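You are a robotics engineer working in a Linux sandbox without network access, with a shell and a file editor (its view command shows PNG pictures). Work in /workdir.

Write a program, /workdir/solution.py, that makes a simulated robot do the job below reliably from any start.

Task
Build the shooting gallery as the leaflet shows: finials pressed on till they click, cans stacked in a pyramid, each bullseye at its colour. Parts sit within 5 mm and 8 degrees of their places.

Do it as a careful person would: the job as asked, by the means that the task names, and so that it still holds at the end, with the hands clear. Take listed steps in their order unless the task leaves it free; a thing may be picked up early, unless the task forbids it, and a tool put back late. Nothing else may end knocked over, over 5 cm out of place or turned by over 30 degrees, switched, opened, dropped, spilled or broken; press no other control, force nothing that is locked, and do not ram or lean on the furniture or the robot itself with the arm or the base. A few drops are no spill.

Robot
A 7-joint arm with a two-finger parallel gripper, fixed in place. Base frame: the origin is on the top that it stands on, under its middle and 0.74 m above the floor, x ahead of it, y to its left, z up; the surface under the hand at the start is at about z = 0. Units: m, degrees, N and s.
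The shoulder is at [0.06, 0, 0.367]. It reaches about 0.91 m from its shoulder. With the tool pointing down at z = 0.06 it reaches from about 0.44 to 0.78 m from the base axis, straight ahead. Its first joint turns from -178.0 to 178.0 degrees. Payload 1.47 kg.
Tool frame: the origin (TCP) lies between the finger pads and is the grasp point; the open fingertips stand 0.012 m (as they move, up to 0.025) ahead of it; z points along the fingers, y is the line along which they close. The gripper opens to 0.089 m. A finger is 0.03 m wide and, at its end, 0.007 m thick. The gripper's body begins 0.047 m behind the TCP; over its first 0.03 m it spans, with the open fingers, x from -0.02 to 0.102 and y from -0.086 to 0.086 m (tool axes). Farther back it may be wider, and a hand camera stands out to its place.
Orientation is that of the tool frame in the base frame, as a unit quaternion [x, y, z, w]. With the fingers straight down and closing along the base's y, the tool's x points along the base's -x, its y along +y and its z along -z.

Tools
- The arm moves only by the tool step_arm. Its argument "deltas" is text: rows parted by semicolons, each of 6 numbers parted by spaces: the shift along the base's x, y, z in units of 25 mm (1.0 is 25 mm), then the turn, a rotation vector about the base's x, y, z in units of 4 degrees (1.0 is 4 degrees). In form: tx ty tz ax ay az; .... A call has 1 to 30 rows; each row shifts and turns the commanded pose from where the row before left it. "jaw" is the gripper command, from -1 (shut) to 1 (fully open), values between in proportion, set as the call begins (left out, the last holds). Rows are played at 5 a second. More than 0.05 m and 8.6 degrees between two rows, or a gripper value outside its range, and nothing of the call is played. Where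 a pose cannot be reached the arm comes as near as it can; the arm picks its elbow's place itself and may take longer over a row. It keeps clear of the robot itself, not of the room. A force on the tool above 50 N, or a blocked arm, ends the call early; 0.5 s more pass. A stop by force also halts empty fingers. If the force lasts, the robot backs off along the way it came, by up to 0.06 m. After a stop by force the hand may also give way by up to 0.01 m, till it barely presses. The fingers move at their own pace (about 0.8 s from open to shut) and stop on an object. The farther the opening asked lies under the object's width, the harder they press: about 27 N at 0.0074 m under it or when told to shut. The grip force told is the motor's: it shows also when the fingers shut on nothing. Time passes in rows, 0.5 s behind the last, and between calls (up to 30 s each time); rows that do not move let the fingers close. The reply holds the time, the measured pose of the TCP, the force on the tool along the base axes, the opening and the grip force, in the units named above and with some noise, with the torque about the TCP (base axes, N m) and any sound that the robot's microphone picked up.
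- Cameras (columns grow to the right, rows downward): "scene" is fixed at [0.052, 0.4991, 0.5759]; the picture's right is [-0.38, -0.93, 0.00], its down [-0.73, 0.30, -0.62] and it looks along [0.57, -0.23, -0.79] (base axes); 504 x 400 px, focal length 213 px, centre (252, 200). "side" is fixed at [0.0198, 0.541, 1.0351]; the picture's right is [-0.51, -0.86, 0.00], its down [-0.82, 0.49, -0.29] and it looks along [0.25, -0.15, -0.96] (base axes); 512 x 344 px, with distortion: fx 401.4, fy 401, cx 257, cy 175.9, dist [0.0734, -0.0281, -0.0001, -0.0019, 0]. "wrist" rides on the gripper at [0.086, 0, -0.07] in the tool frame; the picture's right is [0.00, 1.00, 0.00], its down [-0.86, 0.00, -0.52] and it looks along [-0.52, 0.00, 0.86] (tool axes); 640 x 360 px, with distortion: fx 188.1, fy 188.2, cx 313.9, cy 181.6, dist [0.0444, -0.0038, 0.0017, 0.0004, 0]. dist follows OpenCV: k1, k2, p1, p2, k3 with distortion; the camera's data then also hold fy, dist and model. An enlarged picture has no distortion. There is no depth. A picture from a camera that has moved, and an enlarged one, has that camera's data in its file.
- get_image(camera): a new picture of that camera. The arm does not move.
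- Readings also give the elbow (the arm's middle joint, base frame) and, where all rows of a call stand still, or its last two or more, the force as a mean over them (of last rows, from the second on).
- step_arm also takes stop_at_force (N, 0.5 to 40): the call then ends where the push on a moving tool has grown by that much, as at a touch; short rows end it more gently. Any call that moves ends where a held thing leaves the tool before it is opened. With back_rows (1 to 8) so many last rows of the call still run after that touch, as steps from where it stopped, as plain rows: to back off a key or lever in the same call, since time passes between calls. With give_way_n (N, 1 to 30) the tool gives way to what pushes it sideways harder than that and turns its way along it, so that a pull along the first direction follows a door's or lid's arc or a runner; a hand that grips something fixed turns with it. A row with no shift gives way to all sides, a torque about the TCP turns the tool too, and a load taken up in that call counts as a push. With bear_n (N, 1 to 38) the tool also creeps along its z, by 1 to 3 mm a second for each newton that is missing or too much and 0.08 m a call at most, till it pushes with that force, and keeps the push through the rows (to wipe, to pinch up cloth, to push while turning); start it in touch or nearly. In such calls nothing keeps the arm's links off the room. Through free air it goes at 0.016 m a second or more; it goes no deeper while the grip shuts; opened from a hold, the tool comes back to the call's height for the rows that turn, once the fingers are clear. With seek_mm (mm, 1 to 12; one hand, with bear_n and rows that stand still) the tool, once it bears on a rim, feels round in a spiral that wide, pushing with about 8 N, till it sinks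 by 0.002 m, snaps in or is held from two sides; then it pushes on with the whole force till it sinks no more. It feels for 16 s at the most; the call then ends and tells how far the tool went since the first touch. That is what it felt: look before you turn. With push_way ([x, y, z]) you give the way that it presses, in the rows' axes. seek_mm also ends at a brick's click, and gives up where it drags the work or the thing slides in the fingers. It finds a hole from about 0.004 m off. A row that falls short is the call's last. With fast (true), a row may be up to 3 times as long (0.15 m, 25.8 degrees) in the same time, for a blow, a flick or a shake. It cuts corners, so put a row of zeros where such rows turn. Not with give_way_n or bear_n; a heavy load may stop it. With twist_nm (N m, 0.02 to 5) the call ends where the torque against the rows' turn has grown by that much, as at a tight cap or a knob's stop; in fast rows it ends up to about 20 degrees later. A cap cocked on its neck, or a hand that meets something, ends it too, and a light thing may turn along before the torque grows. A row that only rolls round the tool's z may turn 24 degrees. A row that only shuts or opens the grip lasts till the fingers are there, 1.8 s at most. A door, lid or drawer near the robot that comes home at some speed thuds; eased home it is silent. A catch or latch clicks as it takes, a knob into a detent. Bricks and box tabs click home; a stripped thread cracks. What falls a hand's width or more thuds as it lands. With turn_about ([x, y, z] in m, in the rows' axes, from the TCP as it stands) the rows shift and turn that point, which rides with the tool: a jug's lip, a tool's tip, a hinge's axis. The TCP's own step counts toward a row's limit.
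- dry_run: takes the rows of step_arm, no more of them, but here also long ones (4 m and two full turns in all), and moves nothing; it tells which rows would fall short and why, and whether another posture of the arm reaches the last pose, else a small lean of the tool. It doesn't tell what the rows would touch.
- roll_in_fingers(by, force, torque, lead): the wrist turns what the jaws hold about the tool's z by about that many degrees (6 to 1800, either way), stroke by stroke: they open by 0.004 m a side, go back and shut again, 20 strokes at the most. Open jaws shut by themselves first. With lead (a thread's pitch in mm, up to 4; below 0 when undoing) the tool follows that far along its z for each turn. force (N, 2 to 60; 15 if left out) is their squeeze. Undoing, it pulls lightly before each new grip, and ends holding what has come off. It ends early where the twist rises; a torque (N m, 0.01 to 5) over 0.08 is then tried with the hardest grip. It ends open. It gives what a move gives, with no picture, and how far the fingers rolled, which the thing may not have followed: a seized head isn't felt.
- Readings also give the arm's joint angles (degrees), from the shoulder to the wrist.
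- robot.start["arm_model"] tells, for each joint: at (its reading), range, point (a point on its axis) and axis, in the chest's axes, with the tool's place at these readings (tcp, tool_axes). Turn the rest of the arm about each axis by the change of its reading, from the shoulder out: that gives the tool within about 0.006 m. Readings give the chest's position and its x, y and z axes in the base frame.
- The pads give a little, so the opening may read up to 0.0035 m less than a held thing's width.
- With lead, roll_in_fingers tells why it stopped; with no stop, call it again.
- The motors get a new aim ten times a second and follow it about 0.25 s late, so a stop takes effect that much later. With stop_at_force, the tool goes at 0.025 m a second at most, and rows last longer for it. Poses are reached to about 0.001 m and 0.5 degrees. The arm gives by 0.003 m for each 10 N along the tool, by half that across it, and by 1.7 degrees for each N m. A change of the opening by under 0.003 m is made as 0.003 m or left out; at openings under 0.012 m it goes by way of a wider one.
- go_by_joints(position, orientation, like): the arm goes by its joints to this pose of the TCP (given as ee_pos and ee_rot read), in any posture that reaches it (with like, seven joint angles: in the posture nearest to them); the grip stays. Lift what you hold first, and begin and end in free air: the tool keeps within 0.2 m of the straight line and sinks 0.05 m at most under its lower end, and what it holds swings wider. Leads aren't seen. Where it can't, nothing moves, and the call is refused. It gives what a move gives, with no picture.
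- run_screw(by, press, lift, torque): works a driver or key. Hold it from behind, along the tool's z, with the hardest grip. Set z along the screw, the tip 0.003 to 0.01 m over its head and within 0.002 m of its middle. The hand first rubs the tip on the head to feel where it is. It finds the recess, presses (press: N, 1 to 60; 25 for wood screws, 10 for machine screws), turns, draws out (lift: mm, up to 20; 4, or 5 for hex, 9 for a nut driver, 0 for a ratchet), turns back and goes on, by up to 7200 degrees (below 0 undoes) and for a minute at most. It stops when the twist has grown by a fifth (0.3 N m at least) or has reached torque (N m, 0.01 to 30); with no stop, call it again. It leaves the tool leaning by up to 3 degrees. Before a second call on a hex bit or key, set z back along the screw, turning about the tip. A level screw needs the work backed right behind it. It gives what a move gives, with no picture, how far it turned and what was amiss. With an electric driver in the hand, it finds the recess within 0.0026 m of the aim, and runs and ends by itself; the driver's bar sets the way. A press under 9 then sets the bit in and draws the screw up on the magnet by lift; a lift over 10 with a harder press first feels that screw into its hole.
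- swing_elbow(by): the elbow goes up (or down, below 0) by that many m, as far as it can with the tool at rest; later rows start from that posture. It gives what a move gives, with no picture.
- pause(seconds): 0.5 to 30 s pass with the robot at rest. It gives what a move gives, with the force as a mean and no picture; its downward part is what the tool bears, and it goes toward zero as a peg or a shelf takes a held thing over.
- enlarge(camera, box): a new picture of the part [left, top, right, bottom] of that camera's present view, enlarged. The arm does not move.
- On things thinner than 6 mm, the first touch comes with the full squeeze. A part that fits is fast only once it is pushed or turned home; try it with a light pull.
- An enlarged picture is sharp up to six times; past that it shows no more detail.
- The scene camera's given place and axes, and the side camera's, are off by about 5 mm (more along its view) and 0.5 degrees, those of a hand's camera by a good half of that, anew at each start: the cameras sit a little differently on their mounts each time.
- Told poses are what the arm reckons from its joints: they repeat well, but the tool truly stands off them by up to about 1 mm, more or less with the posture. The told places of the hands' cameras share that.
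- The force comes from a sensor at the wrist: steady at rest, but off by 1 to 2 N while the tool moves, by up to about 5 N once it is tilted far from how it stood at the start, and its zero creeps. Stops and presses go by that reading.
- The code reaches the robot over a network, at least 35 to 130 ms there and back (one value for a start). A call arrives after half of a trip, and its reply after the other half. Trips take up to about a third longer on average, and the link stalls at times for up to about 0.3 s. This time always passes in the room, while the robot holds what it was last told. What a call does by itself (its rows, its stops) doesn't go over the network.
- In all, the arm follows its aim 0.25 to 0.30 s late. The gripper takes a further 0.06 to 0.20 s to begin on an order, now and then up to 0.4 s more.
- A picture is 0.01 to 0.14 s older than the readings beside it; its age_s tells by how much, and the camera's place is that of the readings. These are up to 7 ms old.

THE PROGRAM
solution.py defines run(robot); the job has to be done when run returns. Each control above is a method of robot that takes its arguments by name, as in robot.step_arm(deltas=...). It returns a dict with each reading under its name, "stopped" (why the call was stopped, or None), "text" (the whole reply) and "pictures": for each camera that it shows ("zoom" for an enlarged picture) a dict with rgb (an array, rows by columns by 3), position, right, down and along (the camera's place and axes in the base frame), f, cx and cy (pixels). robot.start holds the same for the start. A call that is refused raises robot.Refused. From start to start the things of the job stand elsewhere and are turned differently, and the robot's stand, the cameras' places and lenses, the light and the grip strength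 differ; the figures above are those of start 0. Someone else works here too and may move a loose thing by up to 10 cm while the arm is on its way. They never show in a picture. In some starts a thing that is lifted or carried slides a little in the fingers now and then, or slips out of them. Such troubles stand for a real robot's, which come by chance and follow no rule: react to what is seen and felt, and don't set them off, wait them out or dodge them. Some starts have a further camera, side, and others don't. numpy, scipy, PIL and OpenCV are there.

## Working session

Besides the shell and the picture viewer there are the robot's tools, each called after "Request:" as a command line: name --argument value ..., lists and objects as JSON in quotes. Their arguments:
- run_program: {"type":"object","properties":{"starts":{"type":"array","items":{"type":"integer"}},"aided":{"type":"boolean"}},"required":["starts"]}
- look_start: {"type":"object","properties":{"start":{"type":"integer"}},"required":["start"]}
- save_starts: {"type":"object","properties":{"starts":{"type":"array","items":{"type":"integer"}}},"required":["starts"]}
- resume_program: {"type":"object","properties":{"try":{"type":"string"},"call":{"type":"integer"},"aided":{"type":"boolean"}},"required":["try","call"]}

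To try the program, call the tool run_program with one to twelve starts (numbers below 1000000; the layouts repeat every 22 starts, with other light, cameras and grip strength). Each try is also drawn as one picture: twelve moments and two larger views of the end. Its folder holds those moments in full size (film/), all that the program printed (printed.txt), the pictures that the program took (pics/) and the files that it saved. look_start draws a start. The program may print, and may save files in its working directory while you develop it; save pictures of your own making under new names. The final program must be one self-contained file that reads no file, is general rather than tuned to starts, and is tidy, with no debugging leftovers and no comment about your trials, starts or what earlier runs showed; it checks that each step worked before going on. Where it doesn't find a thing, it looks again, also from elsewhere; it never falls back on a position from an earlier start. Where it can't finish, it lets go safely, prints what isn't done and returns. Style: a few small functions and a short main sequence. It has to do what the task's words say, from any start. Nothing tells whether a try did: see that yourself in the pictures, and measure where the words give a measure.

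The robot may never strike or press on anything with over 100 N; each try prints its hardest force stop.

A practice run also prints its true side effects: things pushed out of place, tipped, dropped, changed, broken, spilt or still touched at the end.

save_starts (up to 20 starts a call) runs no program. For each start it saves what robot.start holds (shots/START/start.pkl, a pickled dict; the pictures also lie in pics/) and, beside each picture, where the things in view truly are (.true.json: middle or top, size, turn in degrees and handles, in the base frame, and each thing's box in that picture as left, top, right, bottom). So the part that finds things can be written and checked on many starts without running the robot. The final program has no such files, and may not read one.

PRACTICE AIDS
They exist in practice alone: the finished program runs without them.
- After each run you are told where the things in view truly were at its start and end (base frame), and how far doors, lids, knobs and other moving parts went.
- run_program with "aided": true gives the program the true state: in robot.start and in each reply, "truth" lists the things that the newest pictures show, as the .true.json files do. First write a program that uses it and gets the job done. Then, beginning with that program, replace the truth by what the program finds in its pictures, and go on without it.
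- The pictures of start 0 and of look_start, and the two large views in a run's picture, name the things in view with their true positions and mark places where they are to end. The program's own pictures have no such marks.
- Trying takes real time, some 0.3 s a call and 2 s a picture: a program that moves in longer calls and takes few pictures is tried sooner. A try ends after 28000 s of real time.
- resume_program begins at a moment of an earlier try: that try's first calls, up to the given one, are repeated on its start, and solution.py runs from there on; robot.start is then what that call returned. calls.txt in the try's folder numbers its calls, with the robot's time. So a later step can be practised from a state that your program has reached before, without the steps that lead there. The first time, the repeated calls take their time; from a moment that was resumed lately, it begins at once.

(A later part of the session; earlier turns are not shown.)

```bash
cd /workdir; cat src/e_setup.py src/g_search.py; cat t7.py ed.py dv.py ov.py; ls runs x data
```

```text
# ---------------------------------------------------------------- finding the board and calibrating the camera

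def correlate(layer, points, weights, step):
    """For each cell of a level grid, the weighted sum of the layer at these offsets."""
    cells = np.rint(points[:, :2] / step).astype(int)
    reach = np.abs(cells).max()
    kernel = np.zeros((2 * reach + 1, 2 * reach + 1), np.float32)
    np.add.at(kernel, (cells[:, 1] + reach, cells[:, 0] + reach), weights)
    return cv2.filter2D(layer.astype(np.float32), -1, kernel, borderType=cv2.BORDER_CONSTANT)


def board_guesses(view, reach, yaws):
    """Poses at which the view shows a wooden board on a blue mat, the likeliest first."""
    step = reach / 150
    grid = level_grid(span(reach), span(reach), 18, step)
    yellowness, seen = hues(view.sample(view.project(grid)))[..., 1], view.sees(grid)
    woodiness = seen * np.tanh(5 * (yellowness - np.percentile(yellowness[seen], [1, 97]).mean()))
    points = level_grid(span(380), (-155, 175), 0, step).reshape(-1, 3)
    mat, board, block = (box(xs, ys, span(1)).distance(points) < 0 for xs, ys in (
        (span(350), (-122, 175)), (span(148), span(83)), (span(54), span(18))))
    areas = [(0.3, ~mat), (0.7, board & ~block), (-0.8, mat & ~board), (-0.2, block)]
    weights = sum(weight * area / area.sum() for weight, area in areas)
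    guesses = []
    for yaw in yaws:
        score = correlate(woodiness, apply(turn(z=yaw), points), weights, step)
        x, y, _ = grid.reshape(-1, 3)[score.argmax()]
        guesses.append((score.max(), at(x, y, 11) @ turn(z=yaw)))
    return [pose for _, pose in sorted(guesses, key=lambda guess: -guess[0])]


def viewpoint(arm, x, y, height, yaw, lean=0):
    """A hand pose within reach from which the camera, at this height, looks down on the place."""
    hand = at(x, y, height) @ turn(z=yaw) @ at(height * np.tan(np.radians(13 + lean / 2))) @ turn(y=lean)
    return arm.within_reach(hand @ at(*-MOUNT[:3, 3]), 40)


def find_board(arm):
    """Sets the arm's kit frame from a fixed camera's picture, and checks it from above."""
    for name in ("scene", "side", "wrist"):
        if name not in arm.robot.start["pictures"]:
            continue
        picture = arm.robot.get_image(camera=name)["pictures"][name]
        arm.kit = board_guesses(View(picture, told_camera(picture)), 900, range(-180, 180, 3))[0]
        arm.move(viewpoint(arm, 0, 0, 365, arm.outward(np.eye(4))), 40, jaw=1)
        arm.reading = arm.robot.swing_elbow(by=0.4)
        view = arm.look()
        guess = board_guesses(view, 450, np.r_[-6:7:2, 174:187:2])[0] @ at(z=-11)
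        pose, quality = fit([view], BOARD_SHAPES, guess, [5, 5, 8, 0, 0, 2])
        print('board', name, difference(np.eye(4), guess), difference(np.eye(4), pose), quality)  # dev
        if quality > 0.6:
            arm.kit = arm.kit @ pose
            return View(view.picture, inv(pose) @ view.camera)
    raise Trouble("the base board was not found")


def sightings(view, shapes, pose):
    """Points of the shapes, the pixels at which their edges are seen, and the edges' normals."""
    pose, quality = fit([view], shapes, pose, [4, 4, 4, 0.4, 0.4, 0.6])
    print('sighting', difference(np.eye(4), pose), quality)  # dev
    found = []
    for mark in gather([view], shapes, pose, 0.8):
        shift, distinct = nearest_edges(mark)
        found.append([a[distinct] for a in (mark.points, mark.pixels + shift[:, None] * mark.normals, mark.normals)])
    return [view, *map(np.concatenate, zip(*found))]


def pad_shapes(opening):
    """The tip edges and the far edges of the pads' inner faces, for wide open jaws."""
    def straight(points, _):
        return (np.abs(points[:, 0]) < 10) & (points[:, 2] < 14) | (points[:, 0] < -15) & (points[:, 2] > 17)
    return [Shape(corners(span(15.7), [side * (opening / 2 + 0.7)], [13.2, 36]), "dark", straight) for side in (-1, 1)]


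def calibrate(arm):
    """Works out where the camera sits on the hand, and where the board lies, from three sides."""
    board, pads, shapes = [], [], pad_shapes(arm.opening)
    for swing in (-100, 0, 100):
        arm.move(viewpoint(arm, 0, -25, 245, arm.outward(np.eye(4)) - swing), 40)
        arm.open_to(WIDEST)
        board.append(sightings(arm.look(corners(span(100), (-78, 20), [18])), BOARD_SHAPES, np.eye(4)))
        picture = arm.look(apply(arm.hand, np.concatenate([shape.points for shape in shapes]))).picture
        pads.append(sightings(View(picture, arm.mount), shapes, np.eye(4)))

    def corrections(values):
        return arm.mount @ motion(values[:6]), motion([*values[6:9], 0, 0, values[9]])

    def misses(values):
        mount, kit = corrections(values)
        cameras = [inv(kit) @ view.hand @ mount for view, *_ in board] + [mount] * len(pads)
        gaps = [((view.project(points, camera) - pixels) * normals).sum(1) / view.scale(points) / 0.2
                for (view, points, pixels, normals), camera in zip(board + pads, cameras)]
        return np.concatenate([*gaps, values[:3] / 3, values[3:6] / 0.3])

    start = least_squares(misses, np.zeros(10), loss="soft_l1").x
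    result = least_squares(misses, start, loss="cauchy")
    arm.mount, kit = corrections(result.x)
    arm.kit = arm.kit @ kit
    print('calibrated', result.x, 'rms', np.median(np.abs(result.fun)) * 0.2, 'kit', difference(np.eye(4), arm.kit))  # dev


# ---------------------------------------------------------------- searching for parts

PALETTE = {"wood": (160, 0.07, 0.33), "brown": (80, 0.22, 0.48), "mat": (95, -0.17, -0.05), "black": (35, -0.05, 0),
           "white": (170, -0.05, 0.06), "orange": (80, 0.6, 0.9), "red": (85, 0.8, 0.5), "yellow": (110, 0.14, 0.8),
           "green": (65, -0.65, 0.22), "teal": (95, -0.5, -0.16), "blue": (80, -0.28, -0.6)}
CELL, STOREY = 3, 6


def white_balance(view):
    """Gains that give the board its own colour."""
    points = level_grid(span(100), (25, 70), BOARD_TOP, 5).reshape(-1, 3)
    columns, rows = np.rint(view.project(points[view.sees(points)])).astype(int).T
    return np.array([180, 170, 125]) / np.median(view.picture["rgb"][rows, columns], axis=0)


def colour_shares(view, gains):
    """For each colour of the palette, how much each pixel is like it.

    Wood and white count for less where the background has that colour anyway.
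    """
    values = tones(cv2.GaussianBlur(view.picture["rgb"], (0, 0), 0.8) * gains)
    pixels = np.concatenate([0.2 * np.log(values[..., :1] + 10), hues(values)], -1)
    palette = np.array([(0.2 * np.log(light + 10), *hue) for light, *hue in PALETTE.values()], np.float32)
    gaps = (palette ** 2).sum(1)[:, None, None] - 2 * np.tensordot(palette, pixels, (1, 2))
    shares = np.exp((gaps.min(0) - gaps) / 0.012)
    shares = dict(zip(PALETTE, shares / shares.sum(0)))
    shares["wood"] = (shares["wood"] + shares["brown"]) * np.where(view.mask(MAT) & ~view.mask(SURROUND), 1, 0.35)
    shares["white"] = shares["white"] * np.where(view.mask(LABEL), 0.35, 1)
    shares["orange"] = shares["orange"] + shares["white"]
    return shares


def dot_colours(view, gains):
    """The colours of the dots on the board, from left to right."""
    columns, rows = np.rint(view.project(corners(DOTS, [-68], [BOARD_TOP]))).astype(int).T
    shares = colour_shares(view, gains)
    return max(permutations(("yellow", "red", "blue", "green")),
               key=lambda order: sum(shares[colour][row, column] ** 0.2 for colour, row, column in zip(order, rows, columns)))


class Survey:
    """Several views of the table, and the colours on which they agree at each place and height."""

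    def __init__(self, views, gains):
        self.views, self.grid = views, level_grid(span(480), (-270, 360), 0, CELL)
        self.grid[..., 2] = ground(self.grid)
        self.doubts = [np.dstack([(-100 * np.log(0.1 + 0.9 * share)).round().astype(np.uint8)
                                  for share in colour_shares(view, gains).values()]) for view in views]
        self.own, self.blocked, self.layers = [view.blockers for view in views], -1, {}

    def block(self, solids):
        """Takes into account that these solids hide what is behind them."""
        if len(solids) != self.blocked:
            for view, own in zip(self.views, self.own):
                view.blockers = [*own, *solids]
            self.blocked, self.layers = len(solids), {}

    def likeness(self, points):
        """For each colour: near 1 where all views show it, and about 0.1 where none does."""
        logs, weights = np.full((len(points), len(PALETTE)), 5, np.float32), np.full(len(points), 0.02, np.float32)
        for view, doubt in zip(self.views, self.doubts):
            seen = np.flatnonzero(view.sees(points))
            x, y, z = (view.camera[:3, 3] - points[seen]).T
            weight = ((z / np.sqrt(x * x + y * y + z * z)) ** 3 * min(1, view.picture["f"] / 400)).astype(np.float32)
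            columns, rows = np.rint(view.project(points[seen])).astype(int).T
            logs[seen] += weight[:, None] * doubt[rows, columns]
            weights[seen] += weight
        return dict(zip(PALETTE, np.exp(-logs.T / weights / 100).astype(np.float16)))

    def layer(self, colour, z):
        if z not in self.layers:
            self.layers[z] = self.likeness(self.grid.reshape(-1, 3) + [0, 0, z])
        return self.layers[z][colour].reshape(self.grid.shape[:2]).astype(np.float32)

    def filling(self, solid, colour):
        """For each cell, how well a colour fills the solid and ends round it, if it is put there."""
        skin = solid.skin(20)
        xs, ys = (np.arange(-reach, reach + 1) * CELL for reach in np.abs(skin[:, :2]).max(0) // CELL + 4)
        zs = range(int(skin[:, 2].min() + 1 + STOREY) // STOREY * STOREY - 1, int(skin[:, 2].max()) + 1, STOREY)
        gap = solid.distance(corners(xs, ys, zs)).reshape(len(xs), len(ys), -1).T
        inside, around = gap < -0.5, (gap > 3) & (gap < 10)
        kernels = inside / inside.sum() - around / around.sum()
        return sum(cv2.filter2D(self.layer(colour, z), -1, kernel) for z, kernel in zip(zs, kernels))

    def guesses(self, kind, colour, allowed, count):
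        """For the likeliest places, yields a score and the poses that such a part could have there."""
        scores = {rest: np.array([self.filling(kind.solids[0].put(turn(z=yaw) @ rest.pose), colour) for yaw in rest.yaws])
                  for rest in kind.rests}
        best = np.max([score.max(0) for score in scores.values()], axis=0)
        peaks = np.argwhere((best == maximum_filter(best, 7)) & (best > 0.12))
        for peak in sorted(map(tuple, peaks), key=lambda peak: -best[peak])[:80]:
            near, poses = tuple(slice(max(index - 3, 0), index + 4) for index in peak), []
            for rest, score in scores.items():
                cells = score[(slice(None), *near)].reshape(len(score), -1)
                top = cells.max(1)
                distinct = top == maximum_filter(top, 1 + 2 * (25 // rest.yaws.step), mode="wrap")
                poses += [at(*self.grid[near].reshape(-1, 3)[cells[i].argmax()]) @ turn(z=rest.yaws[i]) @ rest.pose
                          for i in np.flatnonzero(distinct & (top > 0.7 * best[peak]))]
            print('   peak', round(float(best[peak]), 2), self.grid[peak], len(poses)) if VERBOSE else 0  # dev
            poses = list(filter(allowed, poses))
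            if poses and count:
                count -= 1
                yield best[peak], poses

    def refine(self, kind, colour, pose, views, propped):
        """How well the edges and the colour bear a pose out, and the pose fitted to the views."""
        rest, cloud = kind.rest(pose), kind.cloud(pose)[::7]
        views = [view for view in views if view.picture["f"] > 220 and view.sees(cloud).mean() > 0.15]
        twist = rest.yaws.step / 2 if len(rest.yaws) > 1 else 0
        spread = [7, 7, 8, 14, 8, twist + 2] if propped else [7, 7, 0.7, 0, 0, twist]
        for share in (1, 0.5):
            pose, quality = fit(views, rest.shapes, pose, share * np.array(spread), pose @ inv(rest.pose))
            if quality < 0.25:
                break
        cloud = kind.cloud(pose)
        if (cloud[:, 2] - ground(cloud)).min() < -4:
            quality /= 2
        core = Solid(pose @ kind.solids[0].pose, kind.solids[0].half - 1.5, kind.solids[0].round)
        agreement = float(self.likeness(core.skin(4))[colour].mean())
        print('          q %.2f a %.2f' % (quality, agreement), difference(np.eye(4), pose).round()) if VERBOSE > 1 else 0  # dev
        return quality * min(1.0, 1.6 * agreement) - 0.08 * propped, pose

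    def rank(self, kind, colour, poses, views, propped=False):
        return sorted((self.refine(kind, colour, pose, views, propped) for pose in poses), key=lambda result: -result[0])


VERBOSE = False  # dev
from dv import *
import dv
from geo import startinfo
dv.white_balance=lambda v:None; dv.dot_colours=lambda v,g:("yellow","red","blue","green")
def fake(s,fin=None):
    d,R,o=startinfo(s); arm=Arm(type('R',(),{'start':d})); arm.kit=at(o[0]*1000,o[1]*1000,11); arm.kit[:3,:3]=R
    b=Bench(arm,None); T=[t for f in glob.glob(f'shots/{s}/pics/*scene*.true.json') for t in json.load(open(f))['things']]
    for t in T:
        n=t['name'].split(); kind={'post':POST,'slat':SLAT,'beam':BEAM,'bullseye':BULLSEYE,'can':CAN}[n[-1]]
        P=inv(arm.kit)@at(t['centre'][0]*1000,t['centre'][1]*1000,11)@turn(z=t['yaw']); b.parts.append(Part(kind,'wood' if kind is POST else 'red' if kind is BEAM else 'orange' if kind is CAN else n[0],P)); b.holders+=[o.put(P) for o in kind.holder]
    r=np.random.default_rng(s)
    b.parts+=[Part(FINIAL,'white',at(*p,-3)@turn(z=r.uniform(0,360))@FINIAL.rests[1].pose) for p in fin or [(-345,240),(227,189)]]
    return b
def show(b,pl,seat,t):
    part=pl.part; so=b.solids(part)[4:]; w=pl.width; h=pl.seat.pose@pl.grip
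    g=lambda h,o:round(clearance(apply(h,hand_cloud(round(o))[0]),so,hand_cloud(round(o))[1]),1)
    print(seat.kind.name,seat.colour,'r',part.kind.rests.index(part.kind.rest(part.pose)),'c%.1f'%pl.cost,'grip',pl.grip[:3,3].round(),'| pick yaw',round(heading(pl.pick[:,0])),'tilt',round(tilt(pl.pick)),'roll',round(np.degrees(pl.pick[2,1])),'st',round(b.arm.stretch(pl.pick)),'sw',round(b.arm.swing(pl.pick)),'gap',g(pl.pick,w+SLACK),'| place',('seat' if pl.seat is seat else pl.seat.pose[:3,3].round()),'yaw',round(heading(h[:,0])),'tilt',round(tilt(h)),'sw',round(b.arm.swing(h)),'gap',g(h,release_opening(w)),'%.1fs'%(time.time()-t))
def sim(b,seats=None):
    for seat in seats or b.seats:
      for _ in range(4):
        t=time.time()
        try: pl=make_plan(b,seat,[])
        except Trouble as e: print(seat.kind.name,seat.colour,'TROUBLE',e,'%.1fs'%(time.time()-t)); break
        show(b,pl,seat,t); pl.part.pose=pl.seat.pose
        if pl.seat is seat: seat.part=pl.part; break
        pl.part.pose=at(z=-pl.part.kind.stance(pl.part.pose)[2,3])@pl.part.pose
if __name__=='__main__':
  for s in map(int,sys.argv[1:]):
    b=fake(s); print('start',s,b.arm.shoulder); sim(b)
def sub(f,*pairs):
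    s=open('src/'+f).read()
    for a,b in zip(pairs[::2],pairs[1::2]):
        assert s.count(a)==1,(f,s.count(a),a)
        s=s.replace(a,b)
    open('src/'+f,'w').write(s)
def cut(f,a,b,new):
    s=open('src/'+f).read(); i=s.index(a); j=s.index(b,i+1) if b else len(s)
    open('src/'+f,'w').write(s[:i]+new+s[j:])
import build,pickle,glob,time,sys,json
exec(build.source("x/empty.py",dev=True).split("# ---------------------------------------------------------------- dev wrapper")[0])
from pk import mont
np.set_printoptions(precision=2,suppress=True,linewidth=170)
def survey_of(d):
    V,k,m=pickle.load(open(d if d.endswith('.pkl') else d+'/survey.pkl','rb'))
    return [View(p,c,h,[s.put(h) for s in (*finger_solids(89),box((-20,27),span(89),(70,165)))]) for p,c,h in V],k,m
def draw(v,shapes,pose,im=None):
    im=v.picture['rgb'].copy() if im is None else im
    for m in gather([v],shapes,pose,0.8):
        s,ok=nearest_edges(m)
        for u,a,o in zip(m.pixels,s,ok): cv2.circle(im,tuple(np.rint(u).astype(int).tolist()),1,(0,255,0) if o and abs(a)<2.5*np.hypot(.12*m.scale,.5) else (255,0,255),-1)
    return im
SV=sorted(glob.glob('runs/00[78]*'))
import os
def load(d):
    start,log=pickle.load(open(d+'/calls.pkl','rb'))
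    files=[f for f in sorted(glob.glob(d+'/pics/*.png')) if not os.path.basename(f).startswith('000_')]
    return start,log,files
class Refused(Exception): pass
class Replay:
    Refused=Refused
    def __init__(s,d): s.start,s.log,s.files=load(d); s.i=0; s.k=0
    def __getattr__(s,name):
        def call(**k):
            n,kw,r=s.log[s.i]; s.i+=1
            assert n==name,(s.i,n,name)
            if r.get('pictures'):
                r=dict(r,pictures={c:dict(p) for c,p in r['pictures'].items()})
                for c,p in r['pictures'].items(): p['rgb']=np.ascontiguousarray(cv2.imread(s.files[s.k])[...,::-1]); s.k+=1
            return r
        return call
class Run:
    def __init__(s,d):
        s.d=d; s.start,s.log,s.files=load(d); _,k,m=pickle.load(open(d+'/survey.pkl','rb'))
        s.arm=Arm(type('R',(),{'start':s.start})); s.arm.kit,s.arm.mount=k,m
        s.pic={}; i=0
        for n,(name,kw,r) in enumerate(s.log,1):
            for c in (r.get('pictures') or {}): s.pic[n]=s.files[i]; i+=1
    def hand(s,n):
        s.arm.reading=next(r for _,_,r in s.log[n-1::-1] if 'ee_pos' in r and r['ee_pos'] is not None); return s.arm.hand
    def view(s,n):
        s.hand(n); p=dict(list(s.log[n-1][2]['pictures'].values())[0]); p['rgb']=np.ascontiguousarray(cv2.imread(s.pic[n])[...,::-1])
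        return s.arm.wrist_view(p)
import sys,glob,cv2; from pk import mont
d=sorted(glob.glob('runs/'+sys.argv[1]))[-1]; lo,hi=int(sys.argv[2]),int(sys.argv[3]); k=float(sys.argv[4]) if len(sys.argv)>4 else 1
fs=[f for f in sorted(glob.glob(d+'/o*.jpg')) if lo<=int(f[-8:-4])<=hi]
mont([cv2.resize(cv2.imread(f)[...,::-1],None,fx=k,fy=k,interpolation=cv2.INTER_AREA) for f in fs],'v/a.png',int(3/k+.01),[f[-8:-4] for f in fs]); print(len(fs))
data:
013_start0.pkl
013_start5.pkl

runs:
002_start1
003_start0
004_start0
005_start0
006_start0
007_start0
007_start4
007_start5
008_start11
008_start12
008_start13
008_start18
008_start7
008_start8
009_start17
009_start4
009_start7
009_start9
010_start2
011_start0
011_start4
011_start5
011_start7
011_start8
011_start9
012_start13
012_start2
012_start5
012_start7
012_start9
013_start0
013_start4
013_start5
013_start7
013_start8
013_start9

x:
drop.py
empty.py
survey.py
```

View /workdir/start0/pics/000_scene.png

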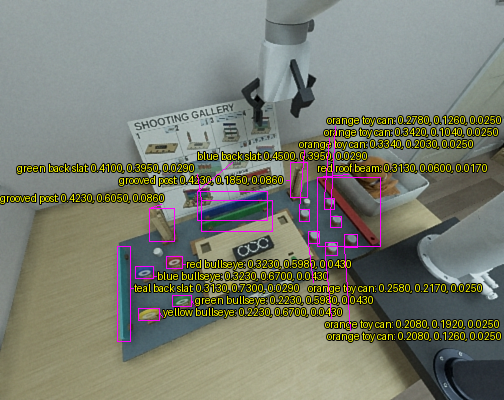

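```bash
cd /workdir; cut -c1-210 runs/013_start0/log.txt | head -150
```

```text
[3]   ! swing_elbow {'out of reach, approached as far as the arm can': 'row 1'}
[4] board scene [ 9. -9.  0.  0.  0. -2.] [ 8.99 -7.55  3.83 -0.    0.   -2.76] 0.9193548387096774
[7] sighting [-1.53  3.44 -1.35 -0.28  0.27 -0.02] 1.0
[8] sighting [-4.45  0.26  2.69  0.13 -0.06  0.39] 0.8591549295774648
[11] sighting [-0.24 -0.75 -1.11  0.14  0.18 -0.  ] 0.9932203389830508
[12] sighting [-3.6   0.38  2.7  -0.03 -0.03  0.08] 0.9014084507042254
[15] sighting [-4.38 -1.18 -1.57  0.01 -0.2  -0.03] 1.0
[16] sighting [-3.56  0.36  2.73 -0.08 -0.04  0.03] 0.971830985915493
[16] calibrated [ 1.03 -5.    0.66 -0.27 -0.26  0.12 -2.46  0.88 -4.21 -0.25] rms 0.09133392032610364 kit [287.8  395.09  10.62  -0.     0.   -90.01]
[16] travel 0 0 20 [-270.    -61.03  211.32]
[19] travel 0 0 20 [-231.78  104.4   211.32]
[22] travel 0 0 20 [-90.   118.97 211.32]
[25] travel 0 0 20 [-90.   -61.03 211.32]
[28] travel 0 0 20 [ 90.   -61.03 211.32]
[31] travel 0 0 20 [ 90.   118.97 211.32]
[34] travel 0 0 20 [270.   118.97 211.32]
[37] travel 0 0 20 [187.58 -12.5  211.32]
[40] find beam red 0.88 rest 0 [335.  26.  -1.  -0.   0.  90.]  rivals 0
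[40] find slat blue 0.87 rest 0 [  0. 162.   0.  -0.  -0.   0.]  rivals 0
[40] find slat green 0.81 rest 0 [ -0. 122.  -0.   0.   0.   0.]  rivals 0
[40] find slat teal 0.83 rest 0 [-335.   25.    1.    0.    0.   90.] 1:0.31 rivals 0
[40] find post wood 0.83 rest 0 [-210.  135.   -0.   -0.    0.    0.] 0:0.83 0:0.83 0:0.72 rivals 1
[40] find post wood 0.80 rest 0 [ 210.  135.   -0.   -0.    0. -180.] 0:0.80 0:0.80 0:0.70 rivals 1
[40] find bullseye blue 0.69 rest 0 [-274.   35.    0.   -0.   -0.   -1.]  rivals 0
[40] find bullseye green 0.74 rest 0 [-203.  -65.   -0.   -0.   -0.    0.]  rivals 0
[40] find bullseye red 0.69 rest 0 [-203.   35.    0.    0.   -0.    0.]  rivals 0
[40] find bullseye yellow 0.66 rest 0 [-275.  -65.    0.    0.   -0.   -1.] 2:0.37 2:0.29 rivals 0
[40] find can orange 0.91 rest 0 [178. -30.   1.   0.  -0.   0.] 1:0.31 1:0.30 1:0.29 rivals 0
[40] find can orange 0.93 rest 0 [291.  54.   0.  -0.  -0.  -0.] 1:0.31 1:0.29 1:0.26 rivals 0
[40] find can orange 0.92 rest 0 [269. -10.   0.  -0.  -0.   0.] 1:0.36 1:0.32 1:0.31 rivals 0
[40] find can orange 0.94 rest 0 [192.  46.   0.  -0.  -0.   0.] 1:0.30 1:0.29 1:0.28 rivals 0
[40] find can orange 0.95 rest 0 [269. -80.   0.  -0.  -0.  -0.] 1:0.41 1:0.39 1:0.29 rivals 0
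[40] find can orange 0.94 rest 0 [203. -80.   1.  -0.  -0.  -0.] 1:0.38 1:0.32 1:0.32 rivals 0
[40] find finial white 0.93 rest 0 [-246.   95.    0.    0.    0.    0.] 1:0.67 1:0.66 1:0.63 rivals 4
[40] find finial white 0.93 rest 0 [228.  89.   0.  -0.   0.   0.] 1:0.59 1:0.56 1:0.55 rivals 0
[40] plan post wood rest 0 cost 0.4 grip [ -0.    0.  102.5  15.7  -0.  179.3] pick [-210.  135.  102.] yaw -180 tilt 10 roll 0 666 seat
[42] travel 0 0 19.8 [-209.92  134.94  160.85]
[44] sight post [ 0.1   0.23 -0.48 -0.   -0.   -0.04] 0.91 [np.float64(0.66)]
[47] closed 27.9 [-0.26 -0.07 -0.05] [0.1, 0.0, 0.5] [0.0, 0.05, 0.0] 26.7
[48] lifted 27.9 [0.3, 0.2, -0.4] [-0.04, 0.05, 0.01]
[48] travel 0 0 4.6 [-120.28   54.    150.61]
[50] in hand [-1.17 -0.42 -0.89 -0.15  0.08  0.03] 0.91 0.91
[50] site [0.51 0.54 0.01] 0.72
[51] lined up [ 0.1   0.21  0.18  0.21  0.06 -0.23]
[52] lowered [-0.36  0.08 10.37  0.07 -0.09  0.03] [0.1, 0.6, -0.3] [0.03, 0.03, 0.0] 27.9 True
[54] in hand [-1.06  0.34  0.22  0.14  0.56 -0.06] 0.89 0.89
[54] site [0.78 0.71 0.02] 0.68
[58] lined up [-1.39 -0.21  0.35 -0.16  0.39 -0.  ]
[59] lowered [ 0.01  0.14 -2.08  0.08 -0.01 -0.02] [-1.1, -2.0, 5.7] [-0.15, 0.24, 0.02] 27.9 False
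[62] sight post [ 0.26 -0.09 -1.96 -0.02 -0.17  0.06] 0.7 []
[62] RESULT post wood [ 1.03  0.61 -1.94 -0.02 -0.17  0.06]
[62] plan post wood rest 0 cost 0.1 grip [  0.   0. 100.  -0.  -0. -90.] pick [210. 135. 100.] yaw 90 tilt 0 roll 0 408 seat
[63] travel 0 0 2.7 [209.93 135.15 160.95]
[66] sight post [ 0.19 -0.25 -0.61  0.    0.   -0.15] 0.9 [np.float64(0.78)]
[69] closed 24.0 [-0.19  0.01  0.1 ] [0.1, 0.3, 0.1] [0.0, -0.01, 0.01] 26.8
[70] lifted 24.0 [0.4, 0.3, -0.6] [-0.04, 0.06, -0.01]
[70] travel 0 0 4.5 [120.    54.19 147.85]
[73] in hand [-0.61 -0.15 -0.53 -0.05 -0.21  0.08] 0.92 0.92
[73] site [ 0.32 -0.12  0.01] 0.8
[77] lined up [ 0.51  0.25  0.09  0.21 -0.28 -0.14]
[78] lowered [-0.8  -0.2  -1.39 -0.37 -0.05 -0.14] [-0.3, -0.2, 0.9] [-0.03, 0.03, 0.0] 24.0 True
[81] sight post [-0.02  0.01 -1.38 -0.    0.08  0.26] 0.83 []
[81] RESULT post wood [ 0.3  -0.11 -1.37 -0.    0.08  0.26]
[81] plan slat green rest 0 cost 0.7 grip [-20.1   0.   18.2  15.7  -0.  179.3] pick [-20. 122.  18.] yaw -180 tilt 10 roll 0 513 seat
[83] travel 0 0 3.3 [-20.44 121.77  52.79]
[87] sight slat [ 0.44  0.44  0.18 -0.    0.   -0.04] 0.9 []
[93] closed 6.0 [-0.19  0.24  0.44] [0.3, -0.1, 0.1] [0.01, 0.06, 0.02] 26.0
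[94] lifted 6.0 [0.3, -0.1, -0.3] [0.01, 0.04, 0.01]
[94] travel 0 15 5.0 [-20.36  54.   176.26]
[97] in hand [ 0.   -0.01 -0.35 -0.01  1.41 -0.07] 0.88 0.88
[101] lined up [ 0.03 -0.22 -0.47  0.07  0.21 -0.07]
[102] lowered [-0.46  0.31 -0.96 -0.07 -0.61  0.1 ] [0.3, -0.4, 0.4] [0.07, 0.04, 0.01] 6.0 True
[106] sight slat [-0.02  0.23 -0.18 -0.4  -0.36  0.11] 0.97 []
[106] RESULT slat green [-0.02  0.23 -0.18 -0.4  -0.36  0.11]
[106] plan slat teal rest 0 cost 5.8 grip [-29.8   0.   20.8 -31.3   0.  177.3] pick [-335.   -5.   23.] yaw -93 tilt 21 roll -7 715 seat
[107] travel 0 90 1.6 [-334.52   -4.54   58.31]
[111] sight slat [-0.24 -1.54 -0.11  0.   -0.   -0.04] 0.72 []
[117] closed 6.0 [ 0.07 -0.2   0.18] [1.3, -3.5, -1.1] [0.0, 0.13, 0.11] 26.0
[118] lifted 6.0 [1.3, -1.0, -1.3] [0.15, 0.16, 0.08]
[118] travel 0 15 6.0 [-29.69  54.   179.15]
[122] in hand [-2.35 -0.14 -0.19  0.04  2.31 -0.03] 0.82 0.86
[123] lined up [-0.28 -0.11 -0.11 -0.39  0.11  0.15]
[124] lowered [-0.3   0.45  3.59  0.18 -0.63  0.16] [0.3, -0.1, 0.4] [-0.01, 0.0, 0.0] 6.0 True
[128] sight slat [-0.04  0.21  1.9  -0.3  -0.62  0.07] 0.98 []
[128] RESULT slat teal [-0.04  0.21  1.9  -0.3  -0.62  0.07]
[128] plan slat blue rest 0 cost 0.4 grip [-20.    0.   15.5   0.    0.  180. ] pick [-20. 162.  16.] yaw -180 tilt 0 roll 0 573 seat
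[129] travel 0 0 4.6 [-19.77 161.68  50.58]
[133] sight slat [-1.2   0.41  0.05  0.    0.   -0.08] 0.96 []
[137] closed 6.0 [-0.27  0.17  0.05] [0.0, -0.2, 0.0] [0.06, 0.02, -0.02] 26.3
[138] lifted 6.0 [0.1, 0.1, -0.4] [-0.01, 0.03, 0.0]
[138] travel 0 15 5.4 [-20.27  54.   173.91]
[141] in hand [-0.13 -0.02 -0.69  0.01  0.13 -0.07] 0.88 0.89
[142] lined up [0.1  0.2  0.1  0.07 0.11 0.26]
[143] lowered [ 0.2   0.13 -0.3   0.07  0.11 -0.22] [0.1, 0.4, 0.6] [-0.08, 0.04, 0.0] 6.0 True
[147] sight slat [-0.01  0.1   1.28 -0.21 -0.93 -0.21] 0.98 []
[147] RESULT slat blue [-0.01  0.1   1.28 -0.21 -0.93 -0.21]
[147] plan beam red rest 0 cost 4.8 grip [ 80.   -0.    5.  -15.7   0.  179.3] pick [335. -54.   5.] yaw 90 tilt 10 roll -3 247 seat
[148] travel 0 0 2.7 [335.49 -54.35  39.77]
[152] sight beam [-0.26 -3.8  -0.47  0.   -0.   -0.06] 0.82 []
[158] closed 28.5 [ 0.39 -0.19  0.58] [-0.7, 0.6, 0.4] [-0.09, -0.07, 0.04] 27.5
[159] lifted 28.5 [-0.5, 0.2, -0.5] [-0.03, -0.02, 0.01]
[159] travel 0 0 15.8 [ 80.51  54.   187.01]
[163] in hand [ 1.29  0.44  1.66  0.96 -0.46  0.3 ] 0.79 0.86
[167] lined up [-0.18  0.15 -0.39 -0.02 -0.09  0.06]
[168] lowered [-0.3   1.72  0.49  0.34  0.56 -0.22] [-0.1, -0.4, 0.0] [-0.02, -0.01, 0.04] 28.5 True
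[172] sight beam [ 0.04  0.1  -0.77  0.01  0.07  0.05] 0.93 []
[172] RESULT beam red [ 0.04  0.1  -0.77  0.01  0.07  0.05]
[172] plan finial white rest 0 cost 1.3 grip [  0.   -6.    7.   11.8 -11.8  89.4] pick [-246.   89.    7.] yaw 90 tilt 15 roll 0 692 seat
[173] travel 0 0 6.0 [-246.08   88.55   42.25]
[175] sight finial [ 0.67  0.79 -0.05 -0.    0.    0.  ] 0.97 [np.float64(0.38), np.float64(0.35), np.float64(0.41), np.float64(0.65)]
[181] closed 20.7 [-0.4   0.23  0.17] [1.1, -0.7, -0.9] [0.1, 0.11, 0.04] 27.0
[182] lifted 20.7 [1.1, -0.8, -1.1] [0.12, 0.1, 0.03]
[182] travel 0 0 14.0 [-124.     48.43  189.45]
[184] in hand [-0.19 -0.03 -0.4   0.01  0.82 -0.01] 0.62 0.62
[184] site [ 0.11  0.5  -0.01] 0.8
[188] lined up [ 0.33  0.26  0.52 -0.08  0.05 -0.22]
[189] lowered [-0.5   0.73  0.85  0.05  0.27 -0.19] [1.2, -0.9, -0.2] [0.09, 0.15, 0.04] 20.7 True
[190] pressed 10 [-2.28  1.07  0.28  0.39  0.74 -0.24] [0.8, -1.6, 8.4] 20.7 
[191]   ! step_arm {'heard': 'snap'}
[191] pressed 16 [-1.32  0.87 -5.47 -0.08 -0.03  0.34] [1.1, -1.7, 13.1] 20.7 snap
[194] sight finial [ 0.06  0.28  0.87 -1.13  0.02 -0.  ] 0.58 []
[194] plan finial white rest 0 cost 0.7 grip [  0.   0.   6.   0.   0. 130.] pick [228.  89.   6.] yaw 100 tilt 0 roll 0 366 seat
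[195] travel 0 0 1.4 [227.83  88.79  41.27]
[198] sight finial [ 0.42  0.34 -0.09 -0.   -0.   -0.  ] 0.99 []
[203] closed 20.7 [-0.09 -0.27 -0.3 ] [0.2, 0.1, -0.2] [-0.01, 0.02, 0.01] 26.8
[204] lifted 20.7 [0.3, -0.2, -0.3] [0.02, 0.04, 0.01]
[204] travel 0 0 13.1 [123.94  54.07 188.8 ]
[206] in hand [-0.41 -0.01 -0.1  -0.04  0.86  0.  ] 0.89 0.89
[206] site [-1.11  0.88 -0.09] 0.88
[207] lined up [ 0.1   0.01  0.07 -0.18  0.19  0.36]
[208] lowered [-0.12  0.57  0.97 -0.25  0.04 -0.22] [0.2, -0.4, 0.4] [0.02, 0.05, 0.02] 20.7 True
[209] pressed 10 [-1.    1.48  0.07 -0.08  0.23 -0.22] [0.3, -0.3, -0.4] 20.4 
[210] pressed 16 [-2.57  2.27 -1.63  0.35  0.39 -0.22] [-0.8, -2.0, 12.8] 20.1 
[211]   ! step_arm {'heard': 'snap'}
[211] pressed 24 [-1.98  1.95 -6.03  0.1   0.41  0.15] [-1.8, -3.0, 24.6] 20.1 snap
[214] sight finial [ 0.98 -0.55  0.24 -0.43 -0.39  0.01] 0.82 []
[214] plan can orange rest 0 cost 0.7 grip [   2.1    5.6    6.1    9.6    6.7 -109.7] pick [184. -30.   7.] yaw -180 tilt 10 roll 0 335 seat
[215] travel 0 15 8.7 [183.92 -30.18  41.62]
[218] sight can [-0.33  0.26  0.11 -0.    0.    0.  ] 0.98 []
[223] closed 25.2 [-0.36  0.18  0.14] [0.0, 0.2, -0.4] [-0.05, 0.0, 0.01] 26.4
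[224] lifted 25.2 [0.2, 0.3, -0.7] [-0.06, 0.02, 0.01]
[224] travel 0 30 2.8 [30.94  3.34 71.92]
[226] in hand [-1.04 -0.   -2.09 -0.11 -1.31 -0.02] 0.6 0.36
[228] lined up [-0.25  0.32 -0.13 -0.01  0.47  0.13]
[229] lowered [-1.09  0.07 -1.13 -0.1   0.01  0.2 ] [0.7, -0.6, -0.8] [0.08, 0.07, 0.02] 25.2 True
[232] sight can [-1.56 -1.59  0.31 -0.    0.    0.  ] 0.72 []
[232] RESULT can orange [-1.56 -1.59  0.31 -0.    0.    0.  ]
[232] plan can orange rest 0 cost 2.1 grip [  -5.2   -3.    13.4   51.7   13.9 -142.1] pick [195.  51.  14.] yaw 60 tilt 40 roll 0 465 seat
[233] travel 0 105 6.1 [194.86  51.11  48.73]
[237] sight can [ 1.25  0.85 -0.05 -0.    0.   -0.  ] 0.98 []
```

```bash
cd /workdir; for s in 4 5 7 8 9; do echo == $s; grep -E "plan post|plan bulls|in hand|site|lowered|lined" runs/013_start$s/log.txt | head -24 | cut -c1-190; done
```

```text
== 4
[40] plan post wood rest 0 cost 0.1 grip [  0.    0.   99.8   0.    0.  180. ] pick [-209.  135.  100.] yaw -180 tilt 0 roll 0 661 seat
[53] in hand [-2.02  0.06 -1.46  0.06 -0.03 -0.02] 0.85 0.85
[53] site [0.25 0.3  0.  ] 0.65
[54] lined up [-0.2   0.15  0.13 -0.06  0.03 -0.25]
[55] lowered [-0.8  -0.08 10.23 -0.18  0.03  0.21] [0.8, 0.3, -0.2] [0.03, 0.11, 0.01] 27.9 True
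[57] in hand [-2.12 -0.12  0.05 -0.05  1.12 -0.01] 0.84 0.83
[57] site [0.01 0.71 0.  ] 0.63
[61] lined up [-0.26 -0.49  0.31 -0.13  0.28 -0.26]
[62] lowered [-0.56 -0.29 10.22 -0.13  0.05 -0.15] [0.4, 0.1, -0.2] [0.07, 0.08, 0.01] 27.9 True
[64] in hand [-2.29  0.    0.23 -0.02  1.24  0.04] 0.86 0.86
[64] site [ 0.03  0.41 -0.  ] 0.66
[68] lined up [-1.02 -0.13 -0.66  0.01  0.42 -0.11]
[69] lowered [-0.51  0.03 10.04  0.13  0.19  0.01] [0.9, 0.1, 0.0] [-0.03, -0.03, 0.01] 27.9 True
[71] in hand [-0.99  0.11  0.07  0.06  0.49  0.  ] 0.85 0.85
[71] site [-0.02  0.41 -0.01] 0.68
[73] lined up [-0.38  0.06  0.06 -0.05 -0.07  0.02]
[74] lowered [-0.28  0.36 12.26 -0.05 -0.07  0.02] [0.4, 0.2, -0.2] [-0.03, 0.07, 0.01] 27.9 True
[76] in hand [-0.95 -0.03  0.18 -0.02  0.61  0.03] 0.85 0.85
[76] site [0.65 0.34 0.01] 0.84
[77] lined up [-0.   -0.04 -0.14 -0.16  0.01 -0.52]
[78] lowered [-0.6  -0.63 10.36 -0.26  0.01  0.17] [1.0, 0.5, 0.8] [0.02, 0.06, 0.01] 27.9 True
[80] in hand [-2.19  0.06  0.49  0.02  1.24 -0.03] 0.87 0.87
[80] site [ 0.44  0.52 -0.01] 0.7
[83] lined up [ 0.15  0.29 -0.21  0.3   0.04  0.12]
== 5
[47] plan post wood rest 0 cost 0.0 grip [  0.   0. 100.   0.   0.  90.] pick [-210.  135.  100.] yaw 90 tilt 0 roll 0 385 seat
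[60] in hand [-0.93 -0.09 -1.08 -0.08 -0.17 -0.01] 0.89 0.89
[60] site [ 0.28 -0.27 -0.  ] 0.73
[64] lined up [-0.81 -0.05  0.48 -0.02  0.37 -0.07]
[65] lowered [-0.24  0.31 -1.83  0.15  0.17  0.29] [-0.5, -0.4, 0.1] [-0.06, -0.04, -0.01] 24.0 True
[68] plan post wood rest 0 cost 0.1 grip [  0.    0.   99.8   0.    0.  180. ] pick [210. 135. 100.] yaw 0 tilt 0 roll 0 607 seat
[81] in hand [-0.88 -0.23 -0.6  -0.15  0.12  0.06] 0.76 0.76
[81] site [-0.17 -0.1  -0.01] 0.83
[85] lined up [-0.56  0.26 -0.16  0.06  0.2  -0.07]
[86] lowered [-0.26  0.17 -1.26 -0.24  0.33 -0.07] [-0.7, -0.5, 0.8] [0.06, -0.04, 0.0] 28.0 True
[104] in hand [ 1.43  0.18 -8.47 -0.18 -3.28 -0.04] 0.88 0.94
[108] lined up [ 0.17 -0.95 -0.61  0.11  0.01  0.11]
[109] lowered [ 0.01 -0.29 -2.72  0.27 -0.05  0.01] [-0.2, 0.0, -0.1] [0.02, -0.07, -0.02] 6.1 False
[125] in hand [  0.46   0.01 -16.27   0.09  -1.24   0.06] 0.77 0.88
[128] lined up [-0.16  0.17  0.22 -0.05 -0.31  0.04]
[129] lowered [-0.52  1.19  0.25 -0.45 -0.23  0.05] [-0.6, -0.1, 1.0] [0.06, 0.04, -0.01] 6.1 True
[148] in hand [ 1.61 -0.11 -5.8   0.02 -0.31  0.08] 0.82 0.85
[150] lined up [ 0.   -0.16 -0.1  -0.12 -0.08  0.17]
[151] lowered [ 0.88  0.78  0.89  0.16 -0.46  0.18] [-0.4, 0.1, 0.5] [-0.04, -0.06, 0.02] 6.1 True
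[170] in hand [ 0.86 -0.07 -5.37  0.01 -0.75  0.03] 0.81 0.85
[173] lined up [ 0.01 -0.14 -0.28  0.12  0.08  0.12]
[174] lowered [ 1.34  0.89  0.64  0.01 -0.84 -0.29] [-0.2, -0.1, 0.6] [0.06, 0.03, 0.02] 6.1 True
[190] in hand [ 0.25 -0.15 -6.04  0.03 -0.45  0.11] 0.82 0.82
[192] lined up [-0.22  0.14 -0.06 -0.19 -0.01 -0.21]
== 7
[40] plan post wood rest 0 cost 0.4 grip [ -0.    0.  102.5  15.7  -0.  179.3] pick [-209.  135.  103.] yaw -180 tilt 10 roll 0 663 seat
[53] in hand [-1.18 -0.14 -0.71 -0.06  0.03  0.25] 0.89 0.89
[53] site [0.63 0.61 0.01] 0.65
[57] lined up [ 0.49 -0.49  0.22 -0.15 -0.16 -0.09]
[58] lowered [-0.87  0.3  11.04  0.2   0.18 -0.  ] [0.0, 0.2, -0.7] [0.03, -0.03, 0.0] 28.1 True
[60] in hand [-1.48  0.38  0.22  0.19  0.74  0.02] 0.89 0.89
[60] site [0.55 0.42 0.  ] 0.68
[64] lined up [ 0.44  0.86 -0.69  0.13 -0.22  0.04]
[65] lowered [-0.02 -0.17 -1.78 -0.11 -0.11 -0.05] [-3.1, 1.1, 5.7] [0.07, 0.24, 0.02] 28.1 False
[68] plan post wood rest 0 cost 0.1 grip [  0.   0. 100.  -0.  -0. -90.] pick [211. 135. 100.] yaw 90 tilt 0 roll 0 413 seat
[80] in hand [-0.8  -0.05 -0.72 -0.07 -0.19  0.11] 0.9 0.9
[80] site [ 0.26 -0.55  0.01] 0.82
[81] lined up [ 0.07  0.38  0.07  0.27  0.01 -0.05]
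[82] lowered [-0.47 -0.14 -1.72 -0.05 -0.15  0.11] [-1.6, 1.8, 7.0] [0.19, 0.16, -0.03] 23.9 False
[101] in hand [ 0.23  0.05 -1.55  0.02  1.02  0.2 ] 0.81 0.82
[102] lined up [-0.13  0.33  0.13  0.09  0.   -0.27]
[103] lowered [-0.15  0.33 -1.48  0.09 -0.35 -0.27] [0.0, 0.1, -0.2] [-0.01, -0.01, 0.0] 5.9 True
[120] in hand [-0.98  0.03 -2.09  0.    0.19  0.2 ] 0.88 0.88
[124] lined up [ 0.97  0.29 -0.35 -0.03  0.36 -0.04]
[125] lowered [-0.63  0.12 -0.38 -0.01  0.12 -0.16] [0.3, -0.5, 0.2] [0.09, 0.03, -0.04] 5.9 True
[144] in hand [ 0.26  0.02 -0.88 -0.02 -0.31  0.23] 0.89 0.87
[146] lined up [-0.33 -0.19 -0.1   0.02 -0.04 -0.34]
[147] lowered [-0.6   0.5  -0.68  0.14  0.19  0.23] [0.1, 0.2, 0.2] [0.0, -0.01, 0.0] 5.9 True
[167] in hand [-1.9   0.47 -0.73  1.18 -0.4   0.36] 0.74 0.83
== 8
== 9
[47] plan post wood rest 0 cost 0.0 grip [  0.   0. 100.   0.   0.  90.] pick [-210.  135.  100.] yaw 90 tilt 0 roll 0 384 seat
[59] in hand [-0.23 -0.13 -0.59 -0.1  -0.34 -0.12] 0.92 0.93
[59] site [-0.03 -0.17 -0.  ] 0.68
[62] lined up [ 0.02  0.13 -0.18 -0.02 -0.07  0.26]
[63] lowered [ 0.03  0.64 -1.38  0.28  0.05 -0.21] [-0.8, -0.6, 1.6] [-0.06, -0.02, -0.01] 24.1 True
[66] plan post wood rest 0 cost 0.1 grip [  0.    0.   99.8   0.    0.  180. ] pick [210. 135. 100.] yaw 0 tilt 0 roll 0 607 seat
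[76] in hand [-0.83  0.22 -0.83  0.1   0.04  0.09] 0.84 0.84
[76] site [-0.1  -0.12 -0.  ] 0.81
[80] lined up [ 0.34 -0.41 -0.22  0.08 -0.22 -0.31]
[81] lowered [ 0.44  0.1  -1.32 -0.01 -0.01 -0.2 ] [-0.8, 0.2, 0.6] [0.0, 0.01, -0.01] 28.1 True
[99] in hand [-0.   -0.02 -2.04  0.01 -0.44  0.06] 0.88 0.87
[101] lined up [-0.02  0.12 -0.3   0.05  0.15  0.  ]
[102] lowered [-0.19  0.69 -1.62 -0.05  0.1  -0.05] [-0.6, -0.5, 2.0] [-0.03, -0.12, -0.04] 5.9 True
[121] in hand [ 0.4  -0.03  0.07  0.01 -0.75  0.07] 0.87 0.87
[122] lined up [-0.16  0.36 -0.11  0.1  -0.17 -0.01]
[123] lowered [ 0.82  1.3   0.66 -0.11 -0.26 -0.12] [-0.8, 0.0, -0.2] [-0.04, -0.1, 0.0] 5.9 True
[140] in hand [-0.15  0.02 -0.47 -0.01 -0.47  0.06] 0.92 0.91
[141] lined up [-0.04 -0.18 -0.38  0.26 -0.23  0.02]
[142] lowered [ 0.21  1.08 -0.43  0.2  -0.38 -0.09] [-0.9, -0.5, 0.9] [0.04, -0.1, 0.0] 5.9 True
[162] in hand [-0.89  0.11  1.1   0.01 -0.95  0.07] 0.96 0.96
[166] lined up [ 0.    0.02 -0.32  0.19  0.18  0.13]
[167] lowered [ 0.73  0.69 -0.3   0.24 -0.54  0.13] [-1.0, 0.1, 0.7] [0.01, -0.06, 0.0] 28.1 True
[232] in hand [-1.1   0.02 -0.49 -0.03  0.7  -0.02] 0.83 0.84
[232] site [-0.23  0.64 -0.07] 0.95
```

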